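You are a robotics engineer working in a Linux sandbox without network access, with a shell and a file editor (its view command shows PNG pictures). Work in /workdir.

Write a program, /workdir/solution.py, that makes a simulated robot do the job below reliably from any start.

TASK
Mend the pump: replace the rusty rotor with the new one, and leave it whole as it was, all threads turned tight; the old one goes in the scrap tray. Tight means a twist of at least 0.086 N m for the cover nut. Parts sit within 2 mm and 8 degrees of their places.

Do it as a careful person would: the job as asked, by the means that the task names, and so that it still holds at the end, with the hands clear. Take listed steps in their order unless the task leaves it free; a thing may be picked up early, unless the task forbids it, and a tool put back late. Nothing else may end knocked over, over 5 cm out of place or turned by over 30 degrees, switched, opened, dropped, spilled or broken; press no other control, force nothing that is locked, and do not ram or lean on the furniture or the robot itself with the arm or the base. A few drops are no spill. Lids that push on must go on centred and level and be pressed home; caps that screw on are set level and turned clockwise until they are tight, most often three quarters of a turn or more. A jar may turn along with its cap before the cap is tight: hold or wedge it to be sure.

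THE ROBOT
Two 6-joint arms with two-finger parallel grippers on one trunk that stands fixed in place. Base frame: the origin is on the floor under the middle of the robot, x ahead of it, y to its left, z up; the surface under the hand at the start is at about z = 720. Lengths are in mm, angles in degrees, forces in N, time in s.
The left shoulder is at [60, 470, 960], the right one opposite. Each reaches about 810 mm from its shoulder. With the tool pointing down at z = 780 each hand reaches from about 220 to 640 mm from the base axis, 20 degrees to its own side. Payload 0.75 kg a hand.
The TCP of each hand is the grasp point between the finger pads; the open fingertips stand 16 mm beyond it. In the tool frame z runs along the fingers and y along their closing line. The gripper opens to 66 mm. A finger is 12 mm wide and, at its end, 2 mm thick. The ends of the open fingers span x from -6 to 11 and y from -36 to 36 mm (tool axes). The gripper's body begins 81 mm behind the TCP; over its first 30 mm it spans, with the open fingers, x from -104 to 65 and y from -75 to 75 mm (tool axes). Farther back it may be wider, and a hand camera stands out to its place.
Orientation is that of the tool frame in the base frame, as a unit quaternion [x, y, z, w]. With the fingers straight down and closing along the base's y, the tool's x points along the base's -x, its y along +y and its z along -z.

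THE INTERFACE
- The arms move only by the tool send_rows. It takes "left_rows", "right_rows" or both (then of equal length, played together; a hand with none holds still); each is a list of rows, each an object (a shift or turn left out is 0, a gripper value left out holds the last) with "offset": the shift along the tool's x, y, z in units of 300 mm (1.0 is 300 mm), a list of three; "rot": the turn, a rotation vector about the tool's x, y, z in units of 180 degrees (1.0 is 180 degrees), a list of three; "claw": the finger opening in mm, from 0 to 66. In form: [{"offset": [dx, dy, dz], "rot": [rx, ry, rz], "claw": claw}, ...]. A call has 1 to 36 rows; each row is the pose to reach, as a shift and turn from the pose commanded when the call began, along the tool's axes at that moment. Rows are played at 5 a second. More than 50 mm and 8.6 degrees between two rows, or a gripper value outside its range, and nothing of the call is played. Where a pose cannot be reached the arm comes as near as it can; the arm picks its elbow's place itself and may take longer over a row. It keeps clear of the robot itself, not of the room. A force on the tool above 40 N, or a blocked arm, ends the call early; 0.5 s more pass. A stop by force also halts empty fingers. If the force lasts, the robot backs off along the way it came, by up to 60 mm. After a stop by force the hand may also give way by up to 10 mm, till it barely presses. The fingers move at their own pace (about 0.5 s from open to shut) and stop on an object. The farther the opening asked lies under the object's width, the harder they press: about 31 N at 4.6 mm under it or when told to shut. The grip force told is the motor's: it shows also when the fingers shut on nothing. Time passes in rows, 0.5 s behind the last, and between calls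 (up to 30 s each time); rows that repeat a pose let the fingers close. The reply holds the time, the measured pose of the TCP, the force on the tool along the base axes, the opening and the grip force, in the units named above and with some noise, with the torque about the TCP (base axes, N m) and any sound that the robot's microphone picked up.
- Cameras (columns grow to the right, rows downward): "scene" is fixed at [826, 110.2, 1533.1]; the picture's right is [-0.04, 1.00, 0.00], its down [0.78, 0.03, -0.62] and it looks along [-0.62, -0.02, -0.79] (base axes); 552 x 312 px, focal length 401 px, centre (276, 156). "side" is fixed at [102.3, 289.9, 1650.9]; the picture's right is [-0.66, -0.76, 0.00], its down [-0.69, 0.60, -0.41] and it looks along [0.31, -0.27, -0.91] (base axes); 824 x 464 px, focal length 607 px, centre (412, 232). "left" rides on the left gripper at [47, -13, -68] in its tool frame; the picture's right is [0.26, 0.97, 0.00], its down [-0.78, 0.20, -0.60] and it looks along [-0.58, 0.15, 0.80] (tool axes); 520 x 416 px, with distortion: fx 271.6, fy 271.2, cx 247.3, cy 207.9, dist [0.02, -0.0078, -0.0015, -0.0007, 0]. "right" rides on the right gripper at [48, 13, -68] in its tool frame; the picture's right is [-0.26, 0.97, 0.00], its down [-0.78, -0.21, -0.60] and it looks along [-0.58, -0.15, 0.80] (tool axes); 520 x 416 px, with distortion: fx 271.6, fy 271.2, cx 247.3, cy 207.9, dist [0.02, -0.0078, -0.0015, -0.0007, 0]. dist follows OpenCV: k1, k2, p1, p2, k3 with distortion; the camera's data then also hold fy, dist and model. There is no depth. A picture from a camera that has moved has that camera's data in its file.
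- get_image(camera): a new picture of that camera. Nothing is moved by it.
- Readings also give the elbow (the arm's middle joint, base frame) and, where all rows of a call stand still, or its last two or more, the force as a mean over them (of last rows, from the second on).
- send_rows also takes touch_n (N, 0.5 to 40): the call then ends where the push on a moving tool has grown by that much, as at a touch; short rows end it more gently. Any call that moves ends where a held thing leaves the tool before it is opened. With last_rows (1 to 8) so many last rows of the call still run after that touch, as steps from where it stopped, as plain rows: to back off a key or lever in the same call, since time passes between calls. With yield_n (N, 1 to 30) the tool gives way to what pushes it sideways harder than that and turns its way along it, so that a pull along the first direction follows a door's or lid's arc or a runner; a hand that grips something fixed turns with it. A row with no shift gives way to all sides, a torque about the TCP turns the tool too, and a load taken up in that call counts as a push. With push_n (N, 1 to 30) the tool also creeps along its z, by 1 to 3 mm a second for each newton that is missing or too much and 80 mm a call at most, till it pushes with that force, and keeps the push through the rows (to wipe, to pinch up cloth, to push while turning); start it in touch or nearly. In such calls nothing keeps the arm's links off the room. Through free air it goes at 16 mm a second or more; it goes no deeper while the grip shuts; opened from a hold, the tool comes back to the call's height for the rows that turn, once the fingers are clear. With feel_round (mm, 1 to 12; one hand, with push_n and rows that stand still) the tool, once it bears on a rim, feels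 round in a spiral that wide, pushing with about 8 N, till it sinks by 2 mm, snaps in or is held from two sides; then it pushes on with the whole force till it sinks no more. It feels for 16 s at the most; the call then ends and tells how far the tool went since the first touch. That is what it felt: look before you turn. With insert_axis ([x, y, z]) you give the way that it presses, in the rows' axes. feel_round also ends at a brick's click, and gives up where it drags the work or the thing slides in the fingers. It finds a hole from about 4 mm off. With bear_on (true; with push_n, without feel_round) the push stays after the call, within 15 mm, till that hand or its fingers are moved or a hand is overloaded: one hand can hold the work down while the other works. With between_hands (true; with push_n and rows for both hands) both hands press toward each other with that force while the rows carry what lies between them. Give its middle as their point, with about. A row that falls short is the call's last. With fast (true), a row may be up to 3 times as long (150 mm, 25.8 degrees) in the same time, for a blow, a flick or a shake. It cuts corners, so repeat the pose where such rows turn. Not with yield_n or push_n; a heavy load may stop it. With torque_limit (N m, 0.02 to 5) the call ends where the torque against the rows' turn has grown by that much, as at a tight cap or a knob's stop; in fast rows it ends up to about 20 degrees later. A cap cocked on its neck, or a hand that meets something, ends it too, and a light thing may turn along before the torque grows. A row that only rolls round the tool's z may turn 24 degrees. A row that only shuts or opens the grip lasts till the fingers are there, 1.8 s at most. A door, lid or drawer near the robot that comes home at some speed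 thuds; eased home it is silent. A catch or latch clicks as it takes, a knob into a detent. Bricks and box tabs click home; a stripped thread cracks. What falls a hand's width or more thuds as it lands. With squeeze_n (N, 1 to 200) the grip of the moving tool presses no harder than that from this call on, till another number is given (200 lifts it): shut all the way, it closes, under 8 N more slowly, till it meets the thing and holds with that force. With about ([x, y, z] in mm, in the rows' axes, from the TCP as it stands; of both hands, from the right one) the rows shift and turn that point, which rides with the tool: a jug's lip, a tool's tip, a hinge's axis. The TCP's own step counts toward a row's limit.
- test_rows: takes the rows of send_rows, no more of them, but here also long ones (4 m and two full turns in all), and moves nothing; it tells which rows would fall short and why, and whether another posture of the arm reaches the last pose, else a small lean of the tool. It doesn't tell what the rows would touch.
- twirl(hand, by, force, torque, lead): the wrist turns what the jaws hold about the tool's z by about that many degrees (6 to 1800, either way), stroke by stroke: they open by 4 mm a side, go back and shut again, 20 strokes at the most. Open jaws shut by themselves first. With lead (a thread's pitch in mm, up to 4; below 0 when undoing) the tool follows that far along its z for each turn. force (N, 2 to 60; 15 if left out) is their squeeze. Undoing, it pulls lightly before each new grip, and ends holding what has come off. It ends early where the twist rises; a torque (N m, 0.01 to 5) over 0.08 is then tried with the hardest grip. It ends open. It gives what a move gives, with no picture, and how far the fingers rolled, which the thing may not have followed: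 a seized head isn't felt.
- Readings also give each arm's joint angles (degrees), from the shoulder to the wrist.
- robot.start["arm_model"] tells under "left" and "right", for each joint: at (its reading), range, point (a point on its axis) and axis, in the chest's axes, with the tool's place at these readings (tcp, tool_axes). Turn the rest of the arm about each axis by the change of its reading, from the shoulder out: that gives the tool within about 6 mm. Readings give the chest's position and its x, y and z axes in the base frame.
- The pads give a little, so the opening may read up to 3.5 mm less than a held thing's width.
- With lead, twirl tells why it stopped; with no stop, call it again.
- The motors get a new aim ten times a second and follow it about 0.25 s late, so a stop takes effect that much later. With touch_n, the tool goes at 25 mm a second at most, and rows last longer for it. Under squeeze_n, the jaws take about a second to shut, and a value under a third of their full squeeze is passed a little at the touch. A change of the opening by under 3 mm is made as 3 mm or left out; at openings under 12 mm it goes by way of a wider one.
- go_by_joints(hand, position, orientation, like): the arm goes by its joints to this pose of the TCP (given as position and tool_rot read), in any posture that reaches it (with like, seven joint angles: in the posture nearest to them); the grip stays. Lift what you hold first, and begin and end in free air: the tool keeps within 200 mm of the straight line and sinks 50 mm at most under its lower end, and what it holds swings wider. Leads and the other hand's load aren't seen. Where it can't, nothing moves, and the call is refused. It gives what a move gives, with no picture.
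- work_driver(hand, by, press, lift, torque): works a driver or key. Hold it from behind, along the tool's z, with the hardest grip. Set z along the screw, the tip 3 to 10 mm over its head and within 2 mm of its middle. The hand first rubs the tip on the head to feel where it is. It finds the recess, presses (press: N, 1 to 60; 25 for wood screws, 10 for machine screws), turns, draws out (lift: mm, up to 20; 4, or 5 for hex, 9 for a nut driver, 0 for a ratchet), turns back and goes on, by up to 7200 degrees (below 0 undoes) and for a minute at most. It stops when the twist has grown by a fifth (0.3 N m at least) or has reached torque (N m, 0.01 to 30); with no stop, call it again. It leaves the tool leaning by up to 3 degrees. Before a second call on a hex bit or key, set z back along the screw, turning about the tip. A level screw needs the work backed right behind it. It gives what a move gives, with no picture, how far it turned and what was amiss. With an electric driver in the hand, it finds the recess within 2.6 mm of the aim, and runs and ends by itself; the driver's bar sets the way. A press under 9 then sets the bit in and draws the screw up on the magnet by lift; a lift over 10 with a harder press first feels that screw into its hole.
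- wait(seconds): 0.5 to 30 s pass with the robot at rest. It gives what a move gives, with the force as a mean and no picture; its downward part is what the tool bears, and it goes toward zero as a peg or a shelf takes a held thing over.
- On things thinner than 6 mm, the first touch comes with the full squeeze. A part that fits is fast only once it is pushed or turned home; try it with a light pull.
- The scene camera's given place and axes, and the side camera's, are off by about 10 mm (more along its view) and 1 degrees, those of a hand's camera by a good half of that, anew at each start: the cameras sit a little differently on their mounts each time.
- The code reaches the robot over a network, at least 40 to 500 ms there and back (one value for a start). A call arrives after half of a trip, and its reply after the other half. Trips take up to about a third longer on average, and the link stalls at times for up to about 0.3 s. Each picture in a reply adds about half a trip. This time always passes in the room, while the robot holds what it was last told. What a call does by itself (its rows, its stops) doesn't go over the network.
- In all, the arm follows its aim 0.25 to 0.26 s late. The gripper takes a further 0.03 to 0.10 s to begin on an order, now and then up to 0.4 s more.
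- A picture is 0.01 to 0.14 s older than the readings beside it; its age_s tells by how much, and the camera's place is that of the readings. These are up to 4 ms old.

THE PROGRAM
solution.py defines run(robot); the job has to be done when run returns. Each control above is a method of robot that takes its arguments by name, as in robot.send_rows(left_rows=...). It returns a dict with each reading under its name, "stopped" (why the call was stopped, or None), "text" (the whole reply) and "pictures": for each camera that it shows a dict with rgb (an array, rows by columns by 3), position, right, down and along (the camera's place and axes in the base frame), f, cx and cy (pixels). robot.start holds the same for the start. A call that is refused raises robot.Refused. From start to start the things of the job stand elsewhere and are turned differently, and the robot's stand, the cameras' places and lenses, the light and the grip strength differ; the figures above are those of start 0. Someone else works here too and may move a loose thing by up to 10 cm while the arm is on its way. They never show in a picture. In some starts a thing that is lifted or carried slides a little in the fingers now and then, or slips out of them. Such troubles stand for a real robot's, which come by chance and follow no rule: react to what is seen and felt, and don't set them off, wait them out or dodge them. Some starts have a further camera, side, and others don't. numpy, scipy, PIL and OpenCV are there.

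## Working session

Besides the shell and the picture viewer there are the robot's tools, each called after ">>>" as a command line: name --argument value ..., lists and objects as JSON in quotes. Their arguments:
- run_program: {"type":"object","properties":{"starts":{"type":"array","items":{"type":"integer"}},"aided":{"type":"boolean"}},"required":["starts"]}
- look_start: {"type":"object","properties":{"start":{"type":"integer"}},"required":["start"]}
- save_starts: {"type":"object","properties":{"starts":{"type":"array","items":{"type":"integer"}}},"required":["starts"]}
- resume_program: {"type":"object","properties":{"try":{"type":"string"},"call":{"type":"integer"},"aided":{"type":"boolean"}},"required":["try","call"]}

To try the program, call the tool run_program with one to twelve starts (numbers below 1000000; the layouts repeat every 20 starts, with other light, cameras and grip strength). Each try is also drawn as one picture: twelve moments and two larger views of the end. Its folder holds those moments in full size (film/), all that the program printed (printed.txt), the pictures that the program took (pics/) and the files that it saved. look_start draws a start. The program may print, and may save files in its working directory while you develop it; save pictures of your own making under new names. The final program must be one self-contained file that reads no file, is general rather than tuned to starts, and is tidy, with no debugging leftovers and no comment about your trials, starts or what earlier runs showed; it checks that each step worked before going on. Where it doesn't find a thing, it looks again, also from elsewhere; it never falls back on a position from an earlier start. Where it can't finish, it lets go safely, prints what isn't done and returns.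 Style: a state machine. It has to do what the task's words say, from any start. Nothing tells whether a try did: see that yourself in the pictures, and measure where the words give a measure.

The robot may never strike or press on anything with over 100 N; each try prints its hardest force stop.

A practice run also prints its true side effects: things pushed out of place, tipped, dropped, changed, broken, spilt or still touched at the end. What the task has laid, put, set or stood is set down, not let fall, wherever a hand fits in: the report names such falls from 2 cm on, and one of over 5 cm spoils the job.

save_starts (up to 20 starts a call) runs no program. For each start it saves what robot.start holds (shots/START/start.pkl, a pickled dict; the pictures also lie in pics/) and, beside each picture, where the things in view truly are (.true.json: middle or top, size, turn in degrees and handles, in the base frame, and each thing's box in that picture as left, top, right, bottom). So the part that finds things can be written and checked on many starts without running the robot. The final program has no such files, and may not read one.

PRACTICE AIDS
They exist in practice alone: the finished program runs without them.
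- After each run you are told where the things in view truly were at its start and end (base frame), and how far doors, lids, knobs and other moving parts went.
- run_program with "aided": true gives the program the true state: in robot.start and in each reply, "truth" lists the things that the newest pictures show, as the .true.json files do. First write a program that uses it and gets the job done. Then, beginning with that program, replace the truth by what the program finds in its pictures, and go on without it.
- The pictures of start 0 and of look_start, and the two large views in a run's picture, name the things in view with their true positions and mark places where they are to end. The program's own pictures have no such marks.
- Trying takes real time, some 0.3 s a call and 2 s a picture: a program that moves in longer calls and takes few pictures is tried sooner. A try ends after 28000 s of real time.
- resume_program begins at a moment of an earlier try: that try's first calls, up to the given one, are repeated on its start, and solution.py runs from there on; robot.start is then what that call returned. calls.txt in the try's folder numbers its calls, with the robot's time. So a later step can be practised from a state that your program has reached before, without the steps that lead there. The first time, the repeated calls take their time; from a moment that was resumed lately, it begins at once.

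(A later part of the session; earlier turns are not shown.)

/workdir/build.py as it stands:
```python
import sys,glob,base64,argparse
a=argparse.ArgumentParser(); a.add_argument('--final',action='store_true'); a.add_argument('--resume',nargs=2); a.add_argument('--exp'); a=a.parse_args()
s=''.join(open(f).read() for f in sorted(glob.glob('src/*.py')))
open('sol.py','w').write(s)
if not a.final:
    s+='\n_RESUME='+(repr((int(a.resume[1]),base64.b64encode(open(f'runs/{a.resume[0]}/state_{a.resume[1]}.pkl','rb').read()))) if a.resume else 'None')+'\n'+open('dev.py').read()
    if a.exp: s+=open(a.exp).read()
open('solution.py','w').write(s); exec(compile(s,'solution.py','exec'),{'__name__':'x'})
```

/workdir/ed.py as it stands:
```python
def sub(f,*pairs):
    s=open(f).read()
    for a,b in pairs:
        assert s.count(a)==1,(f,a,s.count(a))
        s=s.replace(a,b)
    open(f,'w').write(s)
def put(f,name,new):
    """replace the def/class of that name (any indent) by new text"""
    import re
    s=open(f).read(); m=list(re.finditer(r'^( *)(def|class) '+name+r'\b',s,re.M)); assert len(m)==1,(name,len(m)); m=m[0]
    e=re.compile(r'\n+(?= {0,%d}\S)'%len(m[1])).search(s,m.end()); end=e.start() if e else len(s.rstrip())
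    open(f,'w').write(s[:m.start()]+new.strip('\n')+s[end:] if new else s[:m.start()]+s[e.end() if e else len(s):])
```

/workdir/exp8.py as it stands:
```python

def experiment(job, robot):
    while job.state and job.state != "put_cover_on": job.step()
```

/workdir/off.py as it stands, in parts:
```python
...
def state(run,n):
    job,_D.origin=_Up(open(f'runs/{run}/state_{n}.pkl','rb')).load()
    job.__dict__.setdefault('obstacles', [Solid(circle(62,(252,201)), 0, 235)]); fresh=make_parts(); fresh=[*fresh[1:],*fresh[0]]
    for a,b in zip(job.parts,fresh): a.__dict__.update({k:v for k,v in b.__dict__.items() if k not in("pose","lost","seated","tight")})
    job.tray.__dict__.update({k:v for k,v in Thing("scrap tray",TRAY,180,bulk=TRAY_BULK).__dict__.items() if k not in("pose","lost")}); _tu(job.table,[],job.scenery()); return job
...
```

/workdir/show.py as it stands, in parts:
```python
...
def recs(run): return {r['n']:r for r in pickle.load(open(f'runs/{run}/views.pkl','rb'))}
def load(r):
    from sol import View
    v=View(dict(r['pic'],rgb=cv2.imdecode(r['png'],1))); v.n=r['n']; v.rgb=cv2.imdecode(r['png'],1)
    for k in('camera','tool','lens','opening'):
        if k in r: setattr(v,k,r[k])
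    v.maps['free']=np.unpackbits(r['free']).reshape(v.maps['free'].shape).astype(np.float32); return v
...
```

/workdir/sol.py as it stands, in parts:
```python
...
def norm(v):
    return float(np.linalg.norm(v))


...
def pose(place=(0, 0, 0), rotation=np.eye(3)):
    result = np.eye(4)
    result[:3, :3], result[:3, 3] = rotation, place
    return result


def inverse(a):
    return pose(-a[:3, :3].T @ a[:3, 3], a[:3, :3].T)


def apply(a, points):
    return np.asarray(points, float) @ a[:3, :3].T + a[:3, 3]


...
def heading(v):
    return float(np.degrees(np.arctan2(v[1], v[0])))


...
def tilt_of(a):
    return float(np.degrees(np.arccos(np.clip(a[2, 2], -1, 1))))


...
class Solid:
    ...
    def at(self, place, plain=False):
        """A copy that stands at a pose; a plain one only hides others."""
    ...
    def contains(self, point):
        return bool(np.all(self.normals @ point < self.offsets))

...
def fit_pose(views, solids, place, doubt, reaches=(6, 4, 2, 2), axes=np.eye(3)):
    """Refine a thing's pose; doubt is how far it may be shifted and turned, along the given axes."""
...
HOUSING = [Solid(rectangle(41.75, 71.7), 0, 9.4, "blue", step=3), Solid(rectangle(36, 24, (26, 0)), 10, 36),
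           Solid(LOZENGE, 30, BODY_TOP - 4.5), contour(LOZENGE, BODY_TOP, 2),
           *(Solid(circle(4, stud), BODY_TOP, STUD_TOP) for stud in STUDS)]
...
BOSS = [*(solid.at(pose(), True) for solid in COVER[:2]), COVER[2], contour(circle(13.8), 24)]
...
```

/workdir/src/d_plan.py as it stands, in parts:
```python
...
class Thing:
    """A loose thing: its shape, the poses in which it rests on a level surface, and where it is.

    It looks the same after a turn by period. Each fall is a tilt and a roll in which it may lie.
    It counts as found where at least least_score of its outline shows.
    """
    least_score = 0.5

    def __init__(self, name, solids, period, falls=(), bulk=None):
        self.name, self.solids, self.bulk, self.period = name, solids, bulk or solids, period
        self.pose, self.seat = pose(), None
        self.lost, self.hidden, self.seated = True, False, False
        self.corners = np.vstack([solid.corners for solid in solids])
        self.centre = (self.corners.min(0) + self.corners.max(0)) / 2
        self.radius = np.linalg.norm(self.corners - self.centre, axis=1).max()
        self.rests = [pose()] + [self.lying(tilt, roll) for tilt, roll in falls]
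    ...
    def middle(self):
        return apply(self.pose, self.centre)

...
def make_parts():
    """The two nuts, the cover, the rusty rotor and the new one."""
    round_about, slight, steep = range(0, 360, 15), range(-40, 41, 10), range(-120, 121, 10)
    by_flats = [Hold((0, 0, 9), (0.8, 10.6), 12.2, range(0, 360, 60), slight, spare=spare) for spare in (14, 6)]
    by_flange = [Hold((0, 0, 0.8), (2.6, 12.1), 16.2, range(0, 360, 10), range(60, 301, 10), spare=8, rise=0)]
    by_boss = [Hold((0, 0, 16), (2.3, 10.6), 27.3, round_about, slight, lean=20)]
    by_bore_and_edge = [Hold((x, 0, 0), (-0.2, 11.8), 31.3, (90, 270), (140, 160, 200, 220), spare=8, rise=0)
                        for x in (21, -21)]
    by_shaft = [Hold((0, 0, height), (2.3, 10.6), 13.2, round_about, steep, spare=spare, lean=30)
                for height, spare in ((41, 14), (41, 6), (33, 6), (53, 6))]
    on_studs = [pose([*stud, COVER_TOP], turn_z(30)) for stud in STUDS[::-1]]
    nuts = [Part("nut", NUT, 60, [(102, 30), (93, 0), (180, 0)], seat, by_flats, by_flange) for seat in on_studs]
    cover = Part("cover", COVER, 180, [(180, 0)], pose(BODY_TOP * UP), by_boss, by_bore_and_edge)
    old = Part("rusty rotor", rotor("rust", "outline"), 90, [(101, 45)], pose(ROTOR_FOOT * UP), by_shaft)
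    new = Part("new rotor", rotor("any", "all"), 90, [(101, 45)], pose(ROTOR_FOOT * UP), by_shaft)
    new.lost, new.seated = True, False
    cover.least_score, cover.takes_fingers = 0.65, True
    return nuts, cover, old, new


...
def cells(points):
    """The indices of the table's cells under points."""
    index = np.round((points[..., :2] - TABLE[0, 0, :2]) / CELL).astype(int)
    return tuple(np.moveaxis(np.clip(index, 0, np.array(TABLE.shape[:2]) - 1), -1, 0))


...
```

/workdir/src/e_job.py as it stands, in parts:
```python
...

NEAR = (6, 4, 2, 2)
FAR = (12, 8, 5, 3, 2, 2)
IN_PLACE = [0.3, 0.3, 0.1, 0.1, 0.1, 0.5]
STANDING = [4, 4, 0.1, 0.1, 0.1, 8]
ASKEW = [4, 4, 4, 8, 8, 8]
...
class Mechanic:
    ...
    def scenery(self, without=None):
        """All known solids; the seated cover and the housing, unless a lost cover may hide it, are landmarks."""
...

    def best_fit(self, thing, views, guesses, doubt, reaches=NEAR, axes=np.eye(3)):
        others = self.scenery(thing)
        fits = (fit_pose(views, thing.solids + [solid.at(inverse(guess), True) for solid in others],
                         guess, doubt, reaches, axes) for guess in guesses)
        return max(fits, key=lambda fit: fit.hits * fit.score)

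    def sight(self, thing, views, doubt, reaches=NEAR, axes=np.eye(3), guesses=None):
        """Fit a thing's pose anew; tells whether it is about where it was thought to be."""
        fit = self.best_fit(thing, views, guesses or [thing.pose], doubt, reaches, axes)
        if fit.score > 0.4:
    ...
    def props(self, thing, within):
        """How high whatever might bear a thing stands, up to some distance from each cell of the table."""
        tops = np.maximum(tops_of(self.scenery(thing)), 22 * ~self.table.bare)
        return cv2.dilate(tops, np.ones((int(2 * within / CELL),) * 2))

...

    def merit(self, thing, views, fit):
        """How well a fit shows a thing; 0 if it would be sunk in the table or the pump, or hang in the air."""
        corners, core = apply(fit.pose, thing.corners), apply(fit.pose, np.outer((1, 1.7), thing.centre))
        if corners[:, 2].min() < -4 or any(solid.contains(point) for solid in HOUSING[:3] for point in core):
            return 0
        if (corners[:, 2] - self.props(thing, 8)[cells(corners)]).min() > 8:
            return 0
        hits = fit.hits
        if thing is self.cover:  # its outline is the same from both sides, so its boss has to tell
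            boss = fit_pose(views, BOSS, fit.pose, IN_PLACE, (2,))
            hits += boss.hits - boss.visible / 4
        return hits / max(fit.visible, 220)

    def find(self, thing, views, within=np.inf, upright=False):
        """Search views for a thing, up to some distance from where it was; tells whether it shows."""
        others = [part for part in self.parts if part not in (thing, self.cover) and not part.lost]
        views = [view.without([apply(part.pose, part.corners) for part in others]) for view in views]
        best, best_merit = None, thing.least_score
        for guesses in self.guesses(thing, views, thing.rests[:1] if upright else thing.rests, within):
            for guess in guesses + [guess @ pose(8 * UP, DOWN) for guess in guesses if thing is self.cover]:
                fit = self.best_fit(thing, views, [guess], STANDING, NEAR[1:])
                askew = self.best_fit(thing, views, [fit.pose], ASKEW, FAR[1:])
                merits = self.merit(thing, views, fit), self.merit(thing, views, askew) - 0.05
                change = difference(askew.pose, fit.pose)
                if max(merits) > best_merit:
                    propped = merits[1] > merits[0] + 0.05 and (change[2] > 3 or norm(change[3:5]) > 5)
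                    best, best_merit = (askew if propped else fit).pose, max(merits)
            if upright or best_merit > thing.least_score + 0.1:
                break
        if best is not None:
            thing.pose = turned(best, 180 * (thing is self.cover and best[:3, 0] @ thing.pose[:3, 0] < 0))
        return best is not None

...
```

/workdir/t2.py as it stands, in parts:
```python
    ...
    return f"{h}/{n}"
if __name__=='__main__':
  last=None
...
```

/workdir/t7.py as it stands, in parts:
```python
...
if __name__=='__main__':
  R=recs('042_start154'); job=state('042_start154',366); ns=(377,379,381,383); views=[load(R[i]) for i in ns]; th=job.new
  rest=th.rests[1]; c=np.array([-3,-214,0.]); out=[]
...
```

View /workdir/v/m.png

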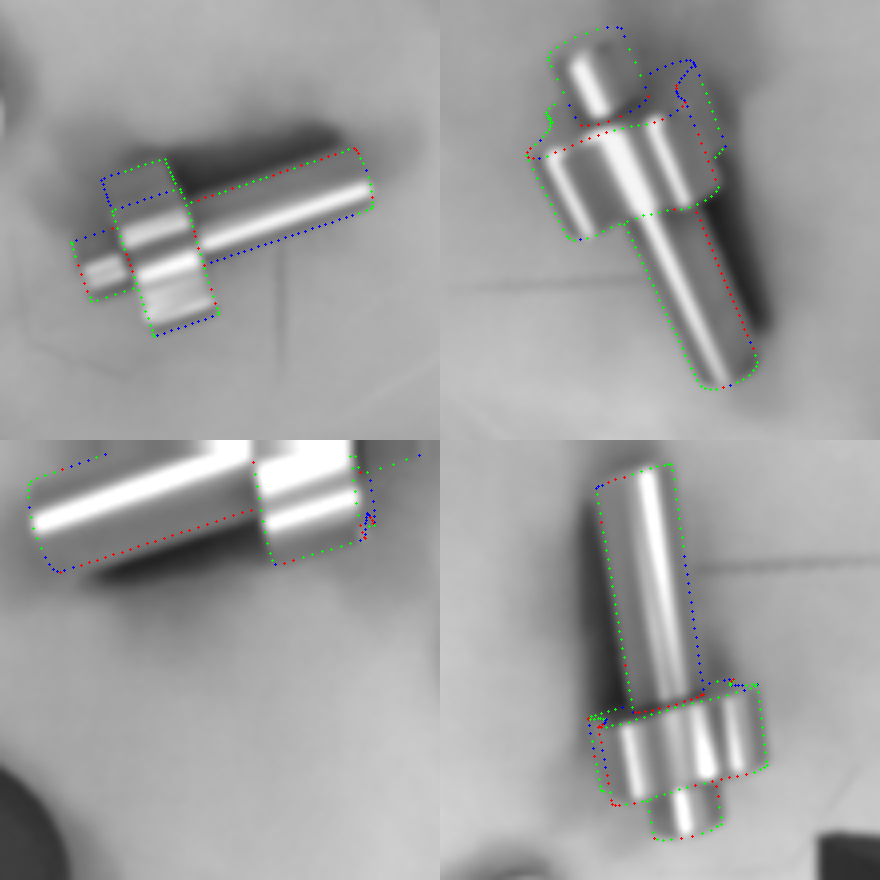

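```bash
cd /workdir && python - <<'EOF'
from ed import *
put('src/e_job.py','merit','''
    def merit(self, thing, views, fit):
        """How well a fit shows a thing, best on table that was bare; 0 if it is sunk in something or hangs in the air."""
        corners, core = apply(fit.pose, thing.corners), apply(fit.pose, np.outer((1, 1.7), thing.centre))
        below = self.props(thing, 8)[cells(corners)]
        sunk = corners[:, 2].min() < -4 or any(solid.contains(point) for solid in HOUSING[:3] for point in core)
        if sunk or (corners[:, 2] - below).min() > 8:
            return 0
        hits = fit.hits
        if thing is self.cover:  # its outline is the same from both sides, so its boss has to tell
            boss = fit_pose(views, BOSS, fit.pose, IN_PLACE, (2,))
            hits += boss.hits - boss.visible / 4
        return hits / max(fit.visible, 220) * (1 + 0.25 * np.mean(below == 0))
''')
sub('src/e_job.py',
 ('''                fit = self.best_fit(thing, views, [guess], STANDING, NEAR[1:])
                askew = self.best_fit(thing, views, [fit.pose], ASKEW, FAR[1:])
''','''                fit = self.best_fit(thing, views, [guess], STANDING, NEAR[1:])
                askew = self.best_fit(thing, views, [fit.pose], ASKEW, FAR[1:])
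'''))
put('src/e_job.py','best_fit','''
    def best_fit(self, thing, views, guesses, doubt, reaches=NEAR, axes=np.eye(3)):
        """The best fit from some guesses; a shiny thing is also sought narrowly, lest its highlights mislead."""
        others = self.scenery(thing)
        fits = (fit_pose(views, thing.solids + [solid.at(inverse(guess), True) for solid in others],
                         guess, doubt, steps, axes)
                for guess in guesses for steps in [reaches] + [NARROW] * thing.shiny)
        return max(fits, key=lambda fit: fit.hits * fit.score)
''')
sub('src/e_job.py',('''NEAR = (6, 4, 2, 2)
''','''NARROW = (2, 2, 2)
NEAR = (6, 4, 2, 2)
'''))
sub('src/d_plan.py',('''    least_score = 0.5
''','''    least_score, shiny = 0.5, False
'''),('''    new.lost, new.seated = True, False
''','''    new.lost, new.seated, new.shiny = True, False, True
'''))
EOF
python lint.py; python build.py; cat > t8.py <<'EOF'
exec(open('t2.py').read().split("if __name__")[0])
import time
R=recs('042_start154')
for ns,w in (((369,371,373,375),np.inf),((377,379,381,383,369,371,373,375),np.inf),((377,379,381,383),25),((385,387,389,391),np.inf),((412,414,416,418,404,406,408,410,396,398,400,402),np.inf),((423,425,427,429),np.inf)):
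    job=state('042_start154',366); th=job.new; views=[load(R[i]) for i in ns]; M=[]
    m0=job.merit
    def mm(t,v,f):
        r=m0(t,v,f); M.append((round(float(r),2),f.hits,round(f.score,2),apply(f.pose,t.centre).round(),round(tilt_of(f.pose)))); return r
    job.merit=mm
    t=time.time(); ok=job.find(th,views,w); M.sort(key=lambda m:-m[0])
    far=[m for m in M if norm(m[3]-[-3,-214,12])>15]
    print(ns[0],ok,th.middle(),round(heading(th.pose[:3,2])),round(time.time()-t),M[0],'ghost',far[:1],flush=True)
EOF
python t8.py; ls exp*.py; cat exp7.py | head -40
```

```text
unknown attrs ['start', 'send_rows', 'Refused', 'go_by_joints', 'get_image']
unused defs []
unused attrs []
long []
369 True [ -10.1 -196.9   13.5] -15 30 (0.56, 172, 0.46, array([ -10., -197.,   13.]), 98) ghost [(0.56, 172, 0.46, array([ -10., -197.,   13.]), 98)]
377 True [  -3.4 -209.    12.5] -4 62 (0.56, 477, 0.47, array([  -4., -210.,   11.]), 105) ghost [(0.44, 193, 0.44, array([ 186., -146.,   31.]), 0)]
377 True [  -3.5 -214.6   12.5] -3 9 (0.64, 371, 0.55, array([  -4., -215.,   13.]), 101) ghost [(0.43, 144, 0.43, array([ 2., -3., 68.]), 2)]
385 True [  -3.4 -213.7   12.6] -7 53 (0.64, 347, 0.54, array([  -3., -214.,   12.]), 99) ghost [(0.58, 214, 0.58, array([ 187., -147.,   30.]), 2)]
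412 True [  -2.4 -204.9   12.5] -2 57 (0.62, 327, 0.52, array([  -2., -205.,   13.]), 101) ghost [(0.42, 334, 0.42, array([-137., -326.,   11.]), 95)]
423 True [  -4.3 -215.4   12.5] -3 20 (0.68, 328, 0.58, array([  -4., -215.,   13.]), 101) ghost [(0.5, 109, 0.55, array([-220., -125.,   14.]), 97)]
exp1.py
exp2.py
exp3.py
exp4.py
exp5.py
exp6.py
exp7.py
exp8.py
exp9.py

def experiment(job, robot):
    while job.state and job.state not in ("scrap_old_rotor", "fit_new_rotor", "put_cover_on", "put_nut_on"): job.step()
```

```bash
cd /workdir && ls && python lint.py && python build.py --resume 040_start154 364 --exp exp8.py && cat exp8.py && wc -l src/*.py
```

```text
aid.py
bak
build.py
data.py
dev.py
ed.py
ev.sh
exp1.py
exp2.py
exp3.py
exp4.py
exp5.py
exp6.py
exp7.py
exp8.py
exp9.py
inject.py
kin.py
lg.sh
lint.py
mont.py
off.py
par.sh
pics
runs
sc.py
shots
show.py
sol.py
solution.py
src
start0
t1.py
t2.py
t20.py
t21.py
t22.py
t23.py
t24.py
t25.py
t26.py
t27.py
t28.py
t29.py
t3.py
t30.py
t31.py
t32.py
t33.py
t34.py
t35.py
t36.py
t37.py
t38.py
t39.py
t4.py
t40.py
t41.py
t42.py
t43.py
t44.py
t45.py
t46.py
t47.py
t48.py
t49.py
t5.py
t50.py
t51.py
t52.py
t53.py
t54.py
t6.py
t7.py
t8.py
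tt.py
util.py
v
vis.pyTraceback (most recent call last):
  File "/workdir/lint.py", line 7, in <module>
    clsattr={x.id for c in ast.walk(t) if isinstance(c,ast.ClassDef) for a in c.body if isinstance(a,ast.Assign) for x in a.targets}
             ^^^^
AttributeError: 'Tuple' object has no attribute 'id'
```

```bash
cd /workdir && cat lint.py; cat build.py; cat exp8.py; wc -l src/*.py; diff -r bak/v9 src
```

```text
import ast,sys,builtins,re,numpy as np,cv2,collections,copy,functools
from scipy.spatial.transform import Rotation
s=open('sol.py').read(); t=ast.parse(s)
stored={n.attr for n in ast.walk(t) if isinstance(n,ast.Attribute) and isinstance(n.ctx,ast.Store)}
defs={n.name for n in ast.walk(t) if isinstance(n,(ast.FunctionDef,ast.ClassDef))}
names={n.id for n in ast.walk(t) if isinstance(n,ast.Name) and isinstance(n.ctx,ast.Store)}
clsattr={x.id for c in ast.walk(t) if isinstance(c,ast.ClassDef) for a in c.body if isinstance(a,ast.Assign) for x in a.targets}
known=set()
for o in (np,np.ndarray,np.linalg,np.random,np.random.Generator,cv2,Rotation,list,dict,str,copy,functools): known|=set(dir(o))
loaded=collections.Counter(n.attr for n in ast.walk(t) if isinstance(n,ast.Attribute) and isinstance(n.ctx,ast.Load))
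print('unknown attrs',[a for a in loaded if a not in stored|defs|clsattr|known])
used=collections.Counter(n.id for n in ast.walk(t) if isinstance(n,ast.Name) and isinstance(n.ctx,ast.Load))
strs={n.value for n in ast.walk(t) if isinstance(n,ast.Constant) and isinstance(n.value,str)}
print('unused defs',[d for d in defs|names if d not in used and d not in loaded and d not in strs and not d.startswith('_')])
print('unused attrs',[a for a in stored if a not in loaded])
import symtable
top=symtable.symtable(s,'s','exec'); G={x.get_name() for x in top.get_symbols() if x.is_assigned() or x.is_imported() or x.is_namespace()}|set(dir(builtins))
def walk(tb):
    for x in tb.get_symbols():
        if x.is_global() and x.get_name() not in G: print('undefined',tb.get_name(),x.get_name())
    for c in tb.get_children(): walk(c)
walk(top)
for f in ast.walk(t):
    if isinstance(f,ast.FunctionDef):
        L={n.id for n in ast.walk(f) if isinstance(n,ast.Name) and isinstance(n.ctx,ast.Load)}
        S={n.id for n in ast.walk(f) if isinstance(n,ast.Name) and isinstance(n.ctx,ast.Store)}|{a.arg for a in f.args.args+f.args.kwonlyargs}
        u=[x for x in S-L if x not in('_','self')]
        if u: print('unused in',f.name,u)
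print('long',[(i+1,len(l)) for i,l in enumerate(s.split('\n')) if len(l)>120])
import sys,glob,base64,argparse
a=argparse.ArgumentParser(); a.add_argument('--final',action='store_true'); a.add_argument('--resume',nargs=2); a.add_argument('--exp'); a=a.parse_args()
s=''.join(open(f).read() for f in sorted(glob.glob('src/*.py')))
open('sol.py','w').write(s)
if not a.final:
    s+='\n_RESUME='+(repr((int(a.resume[1]),base64.b64encode(open(f'runs/{a.resume[0]}/state_{a.resume[1]}.pkl','rb').read()))) if a.resume else 'None')+'\n'+open('dev.py').read()
    if a.exp: s+=open(a.exp).read()
open('solution.py','w').write(s); exec(compile(s,'solution.py','exec'),{'__name__':'x'})

def experiment(job, robot):
    while job.state and job.state != "put_cover_on": job.step()
  120 src/a_geom.py
  423 src/b_vision.py
  324 src/c_arm.py
  259 src/d_plan.py
  719 src/e_job.py
 1845 total
diff -r bak/v9/d_plan.py src/d_plan.py
14c14
<     least_score = 0.5
---
>     least_score, shiny = 0.5, False
107c107
<     new.lost, new.seated = True, False
---
>     new.lost, new.seated, new.shiny = True, False, True
diff -r bak/v9/e_job.py src/e_job.py
2a3
> NARROW = (2, 2, 2)
84a86
>         """The best fit from some guesses; a shiny thing is also sought narrowly, lest its highlights mislead."""
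87c89,90
<                          guess, doubt, reaches, axes) for guess in guesses)
---
>                          guess, doubt, steps, axes)
>                 for guess in guesses for steps in [reaches] + [NARROW] * thing.shiny)
134c137
<         """How well a fit shows a thing; 0 if it would be sunk in the table or the pump, or hang in the air."""
---
>         """How well a fit shows a thing, best on table that was bare; 0 if it is sunk in something or hangs in the air."""
136,138c139,141
<         if corners[:, 2].min() < -4 or any(solid.contains(point) for solid in HOUSING[:3] for point in core):
<             return 0
<         if (corners[:, 2] - self.props(thing, 8)[cells(corners)]).min() > 8:
---
>         below = self.props(thing, 8)[cells(corners)]
>         sunk = corners[:, 2].min() < -4 or any(solid.contains(point) for solid in HOUSING[:3] for point in core)
>         if sunk or (corners[:, 2] - below).min() > 8:
144c147
<         return hits / max(fit.visible, 220)
---
>         return hits / max(fit.visible, 220) * (1 + 0.25 * np.mean(below == 0))
```

```bash
cd /workdir && sed -i 's/for x in a.targets}/for y in a.targets for x in ast.walk(y) if isinstance(x,ast.Name)}/' lint.py && python build.py --resume 040_start154 364 --exp exp8.py && python lint.py && cat src/a_geom.py src/d_plan.py
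```

```text
unknown attrs ['start', 'send_rows', 'Refused', 'go_by_joints', 'get_image']
unused defs []
unused attrs []
long [(1263, 122)]
"""Replace the rusty rotor of the oil pump with the new one.

Lengths are in mm and angles in degrees. Unless said otherwise, places are given in the bench
frame: its origin is on the table under the pump's shaft, y runs through the two studs, z is up.
A pose is a 4 x 4 matrix.
"""
import copy
import functools
from collections import Counter
from contextlib import suppress

import cv2
import numpy as np
from scipy.spatial.transform import Rotation

# ---------------------------------------------------------------- geometry

UP = np.array([0.0, 0.0, 1.0])
DOWN = np.diag([-1.0, 1.0, -1.0])


class Trouble(Exception):
    """A step didn't work."""


def unit(v):
    return v / np.maximum(np.linalg.norm(v, axis=-1, keepdims=True), 1e-9)


def norm(v):
    return float(np.linalg.norm(v))


def turn(vector):
    """The rotation matrix of a rotation vector."""
    return cv2.Rodrigues(np.radians(np.array(vector, float)))[0]


def turn_vector(matrix):
    return Rotation.from_matrix(matrix).as_rotvec(degrees=True)


def turn_y(angle):
    return turn([0, angle, 0])


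def turn_z(angle):
    return turn([0, 0, angle])


def wrap(angle, period=360.0):
    return (angle + period / 2) % period - period / 2


def pose(place=(0, 0, 0), rotation=np.eye(3)):
    result = np.eye(4)
    result[:3, :3], result[:3, 3] = rotation, place
    return result


def inverse(a):
    return pose(-a[:3, :3].T @ a[:3, 3], a[:3, :3].T)


def apply(a, points):
    return np.asarray(points, float) @ a[:3, :3].T + a[:3, 3]


def apply_each(poses, points):
    return points @ poses[:, :3, :3].transpose(0, 2, 1) + poses[:, None, :3, 3]


def nudged(a, change):
    """The pose shifted by change[:3] and turned about its own origin by change[3:]."""
    return pose(a[:3, 3] + change[:3], turn(change[3:6]) @ a[:3, :3])


def difference(a, b):
    """The change that nudges b into a."""
    return np.r_[a[:3, 3] - b[:3, 3], turn_vector(a[:3, :3] @ b[:3, :3].T)]


def raised(a, height):
    return pose([0, 0, height]) @ a


def turned(a, angle):
    """The pose turned about its own z."""
    return a @ pose(rotation=turn_z(angle))


def heading(v):
    return float(np.degrees(np.arctan2(v[1], v[0])))


def yaw_of(a):
    return heading(a[:3, 0])


def tilt_of(a):
    return float(np.degrees(np.arccos(np.clip(a[2, 2], -1, 1))))


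def circle(radius, centre=(0, 0), corners=32):
    angles = np.arange(corners) * 2 * np.pi / corners
    return np.c_[np.cos(angles), np.sin(angles)] * radius + centre


def rectangle(half_x, half_y, centre=(0, 0)):
    return np.array([(-1, -1), (1, -1), (1, 1), (-1, 1)]) * [float(half_x), half_y] + centre


def hull(points):
    return points[cv2.convexHull(points.astype(np.float32), returnPoints=False)[:, 0]]


def grid(xs, ys, zs):
    return np.stack(np.meshgrid(xs, ys, zs, indexing="ij"), -1).reshape(-1, 3).astype(float)


# ---------------------------------------------------------------- the things and the room on the bench

CELL = 3.0
TABLE = grid(np.arange(-300, 330, CELL), np.arange(-420, 420, CELL), [0]).reshape(-1, int(840 / CELL), 3)
ROBOT_BODY = Solid(rectangle(127, 560), 0, 125, step=500)  # from under the middle between the shoulders


class Thing:
    """A loose thing: its shape, the poses in which it rests on a level surface, and where it is.

    It looks the same after a turn by period. Each fall is a tilt and a roll in which it may lie.
    It counts as found where at least least_score of its outline shows.
    """
    least_score, shiny = 0.5, False

    def __init__(self, name, solids, period, falls=(), bulk=None):
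        self.name, self.solids, self.bulk, self.period = name, solids, bulk or solids, period
        self.pose, self.seat = pose(), None
        self.lost, self.hidden, self.seated = True, False, False
        self.corners = np.vstack([solid.corners for solid in solids])
        self.centre = (self.corners.min(0) + self.corners.max(0)) / 2
        self.radius = np.linalg.norm(self.corners - self.centre, axis=1).max()
        self.rests = [pose()] + [self.lying(tilt, roll) for tilt, roll in falls]

    def lying(self, tilt, roll):
        rotation = turn_y(tilt) @ turn_z(roll)
        return pose(-np.r_[rotation[:2] @ self.centre, (self.corners @ rotation[2]).min()], rotation)

    def headings(self, rest):
        """A rest turned all round, finely enough for a search."""
        radius = np.linalg.norm(apply(rest, self.corners)[:, :2], axis=1).max()
        period = self.period if abs(rest[2, 2]) > 0.99 else 360
        count = int(np.ceil(period / max(300 / radius, 10)))
        return [pose(rotation=turn_z(period * k / count)) @ rest for k in range(count)]

    def all_turns(self):
        """The thing turned coarsely in all ways about its middle."""
        return [pose(rotation=turn_z(way) @ turn_y(tilt) @ turn_z(roll)) @ pose(-self.centre)
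                for tilt in range(0, 181, 30) for way in np.arange(0, 359, 30 / max(np.sin(np.radians(tilt)), 0.01))
                for roll in range(0, self.period, 30)]

    def middle(self):
        return apply(self.pose, self.centre)

    def on_pump(self):
        x, y, z = apply(self.pose, self.corners).T
        return bool(np.any((np.abs(x) < 42) & (np.abs(y) < 64) & (z > 45)))


class Hold:
    """A way to hold a part, with the grasps that turn and tilt the tool about a point on it.

    The point comes to lie at pad, given as the tool's x and z. The fingers come down opened by spare
    more than the width that they read on the part. Tilted, they keep higher up as rise tells, to
    clear the face below. Only grasps tilted by no more than lean serve in and out of the part's seat.
    """

    def __init__(self, point, pad, width, yaws, tilts, *, spare=14, rise=5, lean=0):
        self.point, self.width, self.opening = np.array(point, float), width, width + spare
        angles = grid(tilts, yaws, [0])[:, :2]
        self.straight = np.abs(angles[:, 0]) <= lean
        self.grasps = np.array([
            pose(self.point + rise * (np.abs(turn_y(tilt)[2]).sum() - 1) * UP, turn_z(yaw) @ turn_y(tilt) @ DOWN)
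            @ pose([-pad[0], 0, -pad[1]]) for tilt, yaw in angles])


POKES = Hold((0, 0, 8), (2.8, 10.6), 0, range(0, 360, 15), range(-45, 46, 15)).grasps


class Part(Thing):
    """A part of the pump with its seat there, its holds from the best on, and those to turn it over by."""
    takes_fingers = False  # whether its bore is wide enough for the shut fingers

    def __init__(self, name, solids, period, falls, seat, holds, rim_holds=()):
        super().__init__(name, solids, period, falls)
        self.pose, self.seat = seat, seat
        self.lost, self.seated, self.tight, self.dropped = False, True, False, False
        self.holds, self.hold, self.rim_holds = holds, holds[0], rim_holds

    def turn_from_seat(self):
        return wrap(yaw_of(inverse(self.seat) @ self.pose), self.period)

    def overturned(self):
        return bool(self.rim_holds) and tilt_of(self.pose) > 80

    def overhang(self, tool):
        """How far the part stands above the fingertips."""
        tips = np.vstack([finger.corners for finger in fingers(self.hold.width)])
        return apply(self.pose, self.corners)[:, 2].max() - apply(tool, tips)[:, 2].min()


def make_parts():
    """The two nuts, the cover, the rusty rotor and the new one."""
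    round_about, slight, steep = range(0, 360, 15), range(-40, 41, 10), range(-120, 121, 10)
    by_flats = [Hold((0, 0, 9), (0.8, 10.6), 12.2, range(0, 360, 60), slight, spare=spare) for spare in (14, 6)]
    by_flange = [Hold((0, 0, 0.8), (2.6, 12.1), 16.2, range(0, 360, 10), range(60, 301, 10), spare=8, rise=0)]
    by_boss = [Hold((0, 0, 16), (2.3, 10.6), 27.3, round_about, slight, lean=20)]
    by_bore_and_edge = [Hold((x, 0, 0), (-0.2, 11.8), 31.3, (90, 270), (140, 160, 200, 220), spare=8, rise=0)
                        for x in (21, -21)]
    by_shaft = [Hold((0, 0, height), (2.3, 10.6), 13.2, round_about, steep, spare=spare, lean=30)
                for height, spare in ((41, 14), (41, 6), (33, 6), (53, 6))]
    on_studs = [pose([*stud, COVER_TOP], turn_z(30)) for stud in STUDS[::-1]]
    nuts = [Part("nut", NUT, 60, [(102, 30), (93, 0), (180, 0)], seat, by_flats, by_flange) for seat in on_studs]
    cover = Part("cover", COVER, 180, [(180, 0)], pose(BODY_TOP * UP), by_boss, by_bore_and_edge)
    old = Part("rusty rotor", rotor("rust", "outline"), 90, [(101, 45)], pose(ROTOR_FOOT * UP), by_shaft)
    new = Part("new rotor", rotor("any", "all"), 90, [(101, 45)], pose(ROTOR_FOOT * UP), by_shaft)
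    new.lost, new.seated, new.shiny = True, False, True
    cover.least_score, cover.takes_fingers = 0.65, True
    return nuts, cover, old, new


@functools.lru_cache(None)
def hand_points(opening):
    """Points on the fingers, the gripper's body, its camera and the wrist, in the tool frame."""
    rings = [finger.corners for length in (8, 16, 28, 40, 55) for finger in fingers(opening, length)]
    plates = ((-22, 22, 76, -81), (-42, 65, 32, -81), (38, 72, 30, -58), (-104, -50, 24, -98))
    body = [grid(np.linspace(x0, x1, (x1 - x0) // 12 + 2), np.linspace(-y, y, y // 6 + 2), [z])
            for x0, x1, y, z in plates]
    wrist = grid([-104, -45, 0, 65], [-35, 0, 35], [-140]), grid([-45, 45], [-45, 45], [-200])
    return np.unique(np.vstack([*rings, *finger_bulk(opening)[2:], *body, *wrist]), axis=0)


def cells(points):
    """The indices of the table's cells under points."""
    index = np.round((points[..., :2] - TABLE[0, 0, :2]) / CELL).astype(int)
    return tuple(np.moveaxis(np.clip(index, 0, np.array(TABLE.shape[:2]) - 1), -1, 0))


def depth_within(mask):
    return cv2.distanceTransform(mask.astype(np.uint8), cv2.DIST_L2, 5) * CELL


def tops_of(solids):
    """How high the solids stand on each cell of the table."""
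    tops = np.zeros(TABLE.shape[:2], np.float32)
    for solid in sorted(solids, key=lambda solid: solid.corners[:, 2].max()):
        outline = cv2.convexHull(np.array(cells(solid.corners)[::-1], np.int32).T)
        cv2.fillConvexPoly(tops, outline, float(solid.corners[:, 2].max()))
    return tops


class TableMap:
    """Which cells are bare table: an even grey in the nearest views, in one stretch with the pump."""

    def __init__(self):
        self.votes = np.zeros((2, *TABLE.shape[:2]))
        self.bare = None

    def update(self, views, solids):
        self.votes *= 0.25
        for view in views:
            pixels, free = view.project(TABLE), view.beside([solid.corners for solid in solids], 3)
            weight = view.shows(pixels) * view.sample(free, pixels) / np.square(TABLE - view.camera[:3, 3]).sum(2)
            self.votes += [weight * view.sample(view.plainness(), pixels), weight]
        plain = self.votes[0] / (self.votes[1] + 1e-30)
        from_known = depth_within(tops_of(solids) == 0)
        plain[from_known < 13] = 1
        labels = cv2.connectedComponents((depth_within(plain > 0.7) > 21).astype(np.uint8))[1]
        from_stretch = depth_within(labels != labels[cells(np.zeros(3))])
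        self.bare = (np.minimum(from_stretch, from_known) < 33) & (cv2.medianBlur(np.float32(plain), 5) > 0.4)


class Room:
    """How high things stand on the table; what is neither bare nor known is taken for a steep heap."""

    def __init__(self, bare, solids):
        tops, unknown = tops_of(solids), ~bare
        self.heights = np.where(unknown & (tops == 0), np.minimum(22 + 1.2 * depth_within(unknown), 240), tops)
        self.widened = [cv2.dilate(self.heights, np.ones((size, size))) for size in (1, 5, 9)]

    def clearance(self, points, widen=0):
        return (points[..., 2] - self.widened[widen][cells(points)]).min(-1)

    def strain(self, arm, tools, opening):
        """How ill each pose suits an arm, by lean, stretch and nearness to things; infinite if it can't be."""
        able = arm.reaches(tools, 6) & arm.reaches(raised(tools, 70), 3) & (tools[:, 2, 2] < -0.3)
        joints, points = arm.joints_for(tools)[able], apply_each(tools[able], hand_points(opening))
        under = cells(points)
        touching = np.array([(points[..., 2] - heights[under]).min(1) < 1 for heights in self.widened])
        costs = np.full(len(tools), np.inf)
        costs[able] = (np.where(touching[0], np.inf, 3 * touching[1] + touching[2]) + self.heights[under].max(1) / 150
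                       + 6 * np.arccos(np.minimum(-tools[able, 2, 2], 1)) + np.maximum(52 - joints[:, 2], 0) ** 2 / 100
                       + np.maximum(25 - joints[:, 4], 0) / 3 + np.abs(joints[:, 5]) / 400)
        return costs

    def free_spots(self, part, rests, level=0.0, near=(0, 0), apart=40):
        """Poses in which a part has room on the surface at this level, each with a cost."""
        room, places = depth_within(self.heights == level), TABLE[::3, ::3].reshape(-1, 3) + level * UP
        spots = []
        for rest in (pose(rotation=turn_z(yaw)) @ rest for rest in rests for yaw in range(0, 360, 45)):
            rim = hull(apply(rest, part.corners)[:, :2])
            gaps = room[cells(places[:, None, :2] + np.r_[rim, rim[::3] / 2])].min(1)
            costs = 40 / np.clip(gaps, 10, 45) + np.linalg.norm(places[:, :2] - near, axis=1) / 100
            costs += np.where(gaps < 10, np.inf, np.maximum(places[:, 0] - 80, 0) / 40)
            for _ in range(40):
                best = costs.argmin()
                if np.isfinite(costs[best]):
                    spots.append((pose(places[best]) @ rest, costs[best]))
                costs[np.linalg.norm(places - places[best], axis=1) < apart] = np.inf
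        return spots

    def route(self, arms, part, goals, into_seat):
        """The first leg of the easiest way to bring a part to one of the goals, each a pose with a cost.

        Chooses the part's hold. Gives the arm, the grasp, where the leg ends, and whether that is
        a goal or a stop on the table.
        """
        for hold in part.rim_holds if part.overturned() else part.holds:
            part.hold = hold
            leg = self._first_leg(arms, part, goals, into_seat)
            if leg:
                return leg
        raise Trouble(f"no hand can move the {part.name} from where it is")

    def push(self, arms, part):
        """The easiest push of shut fingers that gives a part more room: the arm and its first and last pose."""
        corners = apply(part.pose, part.corners)
        foot = np.r_[part.middle()[:2], corners[:, 2].min()]
        corners = corners - foot
        gaps = depth_within(self.heights < foot[2] + 3)
        by_bore = part.takes_fingers and abs(part.pose[2, 2]) > 0.95
        best, least = None, np.inf
        for way in np.c_[circle(1, corners=24), np.zeros(24)]:
            front = foot + 0.7 * corners[corners @ way > 0]
            blocked = any(gaps[cells(front + step * way)].min() == 0 for step in range(15, 51, 7))
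            room = gaps[cells(foot + 0.7 * corners + 50 * way)].min()
            touch = (corners[:, 2].max() - 10) * UP if by_bore else ((corners @ way).min() - 9) * way
            tools = pose(foot + touch) @ POKES
            for arm in arms if room and not blocked else ():
                costs = np.mean([self.strain(arm, pose(step * way) @ tools, 0) for step in range(0, 61, 10)], 0)
                if costs.min() + 100 / room < least:
                    tool, least = tools[costs.argmin()], costs.min() + 100 / room
                    best = arm, tool, pose(60 * way) @ tool
        if best is None:
            raise Trouble(f"no hand can move the {part.name} from where it is")
        return best

    def _first_leg(self, arms, part, goals, into_seat):
        def strains(place):
            return np.hstack([self.strain(arm, place @ part.hold.grasps, part.hold.opening) for arm in arms])

        ways = [(arm, grasp) for arm in arms for grasp in part.hold.grasps]
        leaning = np.where(np.tile(part.hold.straight, len(arms)), 0, np.inf)
        picks = strains(part.pose) + (leaning if part.seated else 0)
        costs = np.array([strains(goal) + cost + (leaning if into_seat else 0) for goal, cost in goals])
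        for stops in range(3):
            if not goals or np.isinf(picks).all():
                break
            if np.isfinite(picks + costs).any():
                goal, way = np.unravel_index(np.argmin(picks + costs), costs.shape)
                return (*ways[way], goals[goal][0], stops == 0)
            if stops == 0:
                rests = part.rests[:1 if part.rim_holds and not part.overturned() else 2]
                goals = self.free_spots(part, rests, apart=28)
                halts = np.array([strains(goal) + cost / 2 for goal, cost in goals]).reshape(-1, len(ways))
            costs = halts + (halts + costs.min(0)).min(1, keepdims=True)
        return None
```

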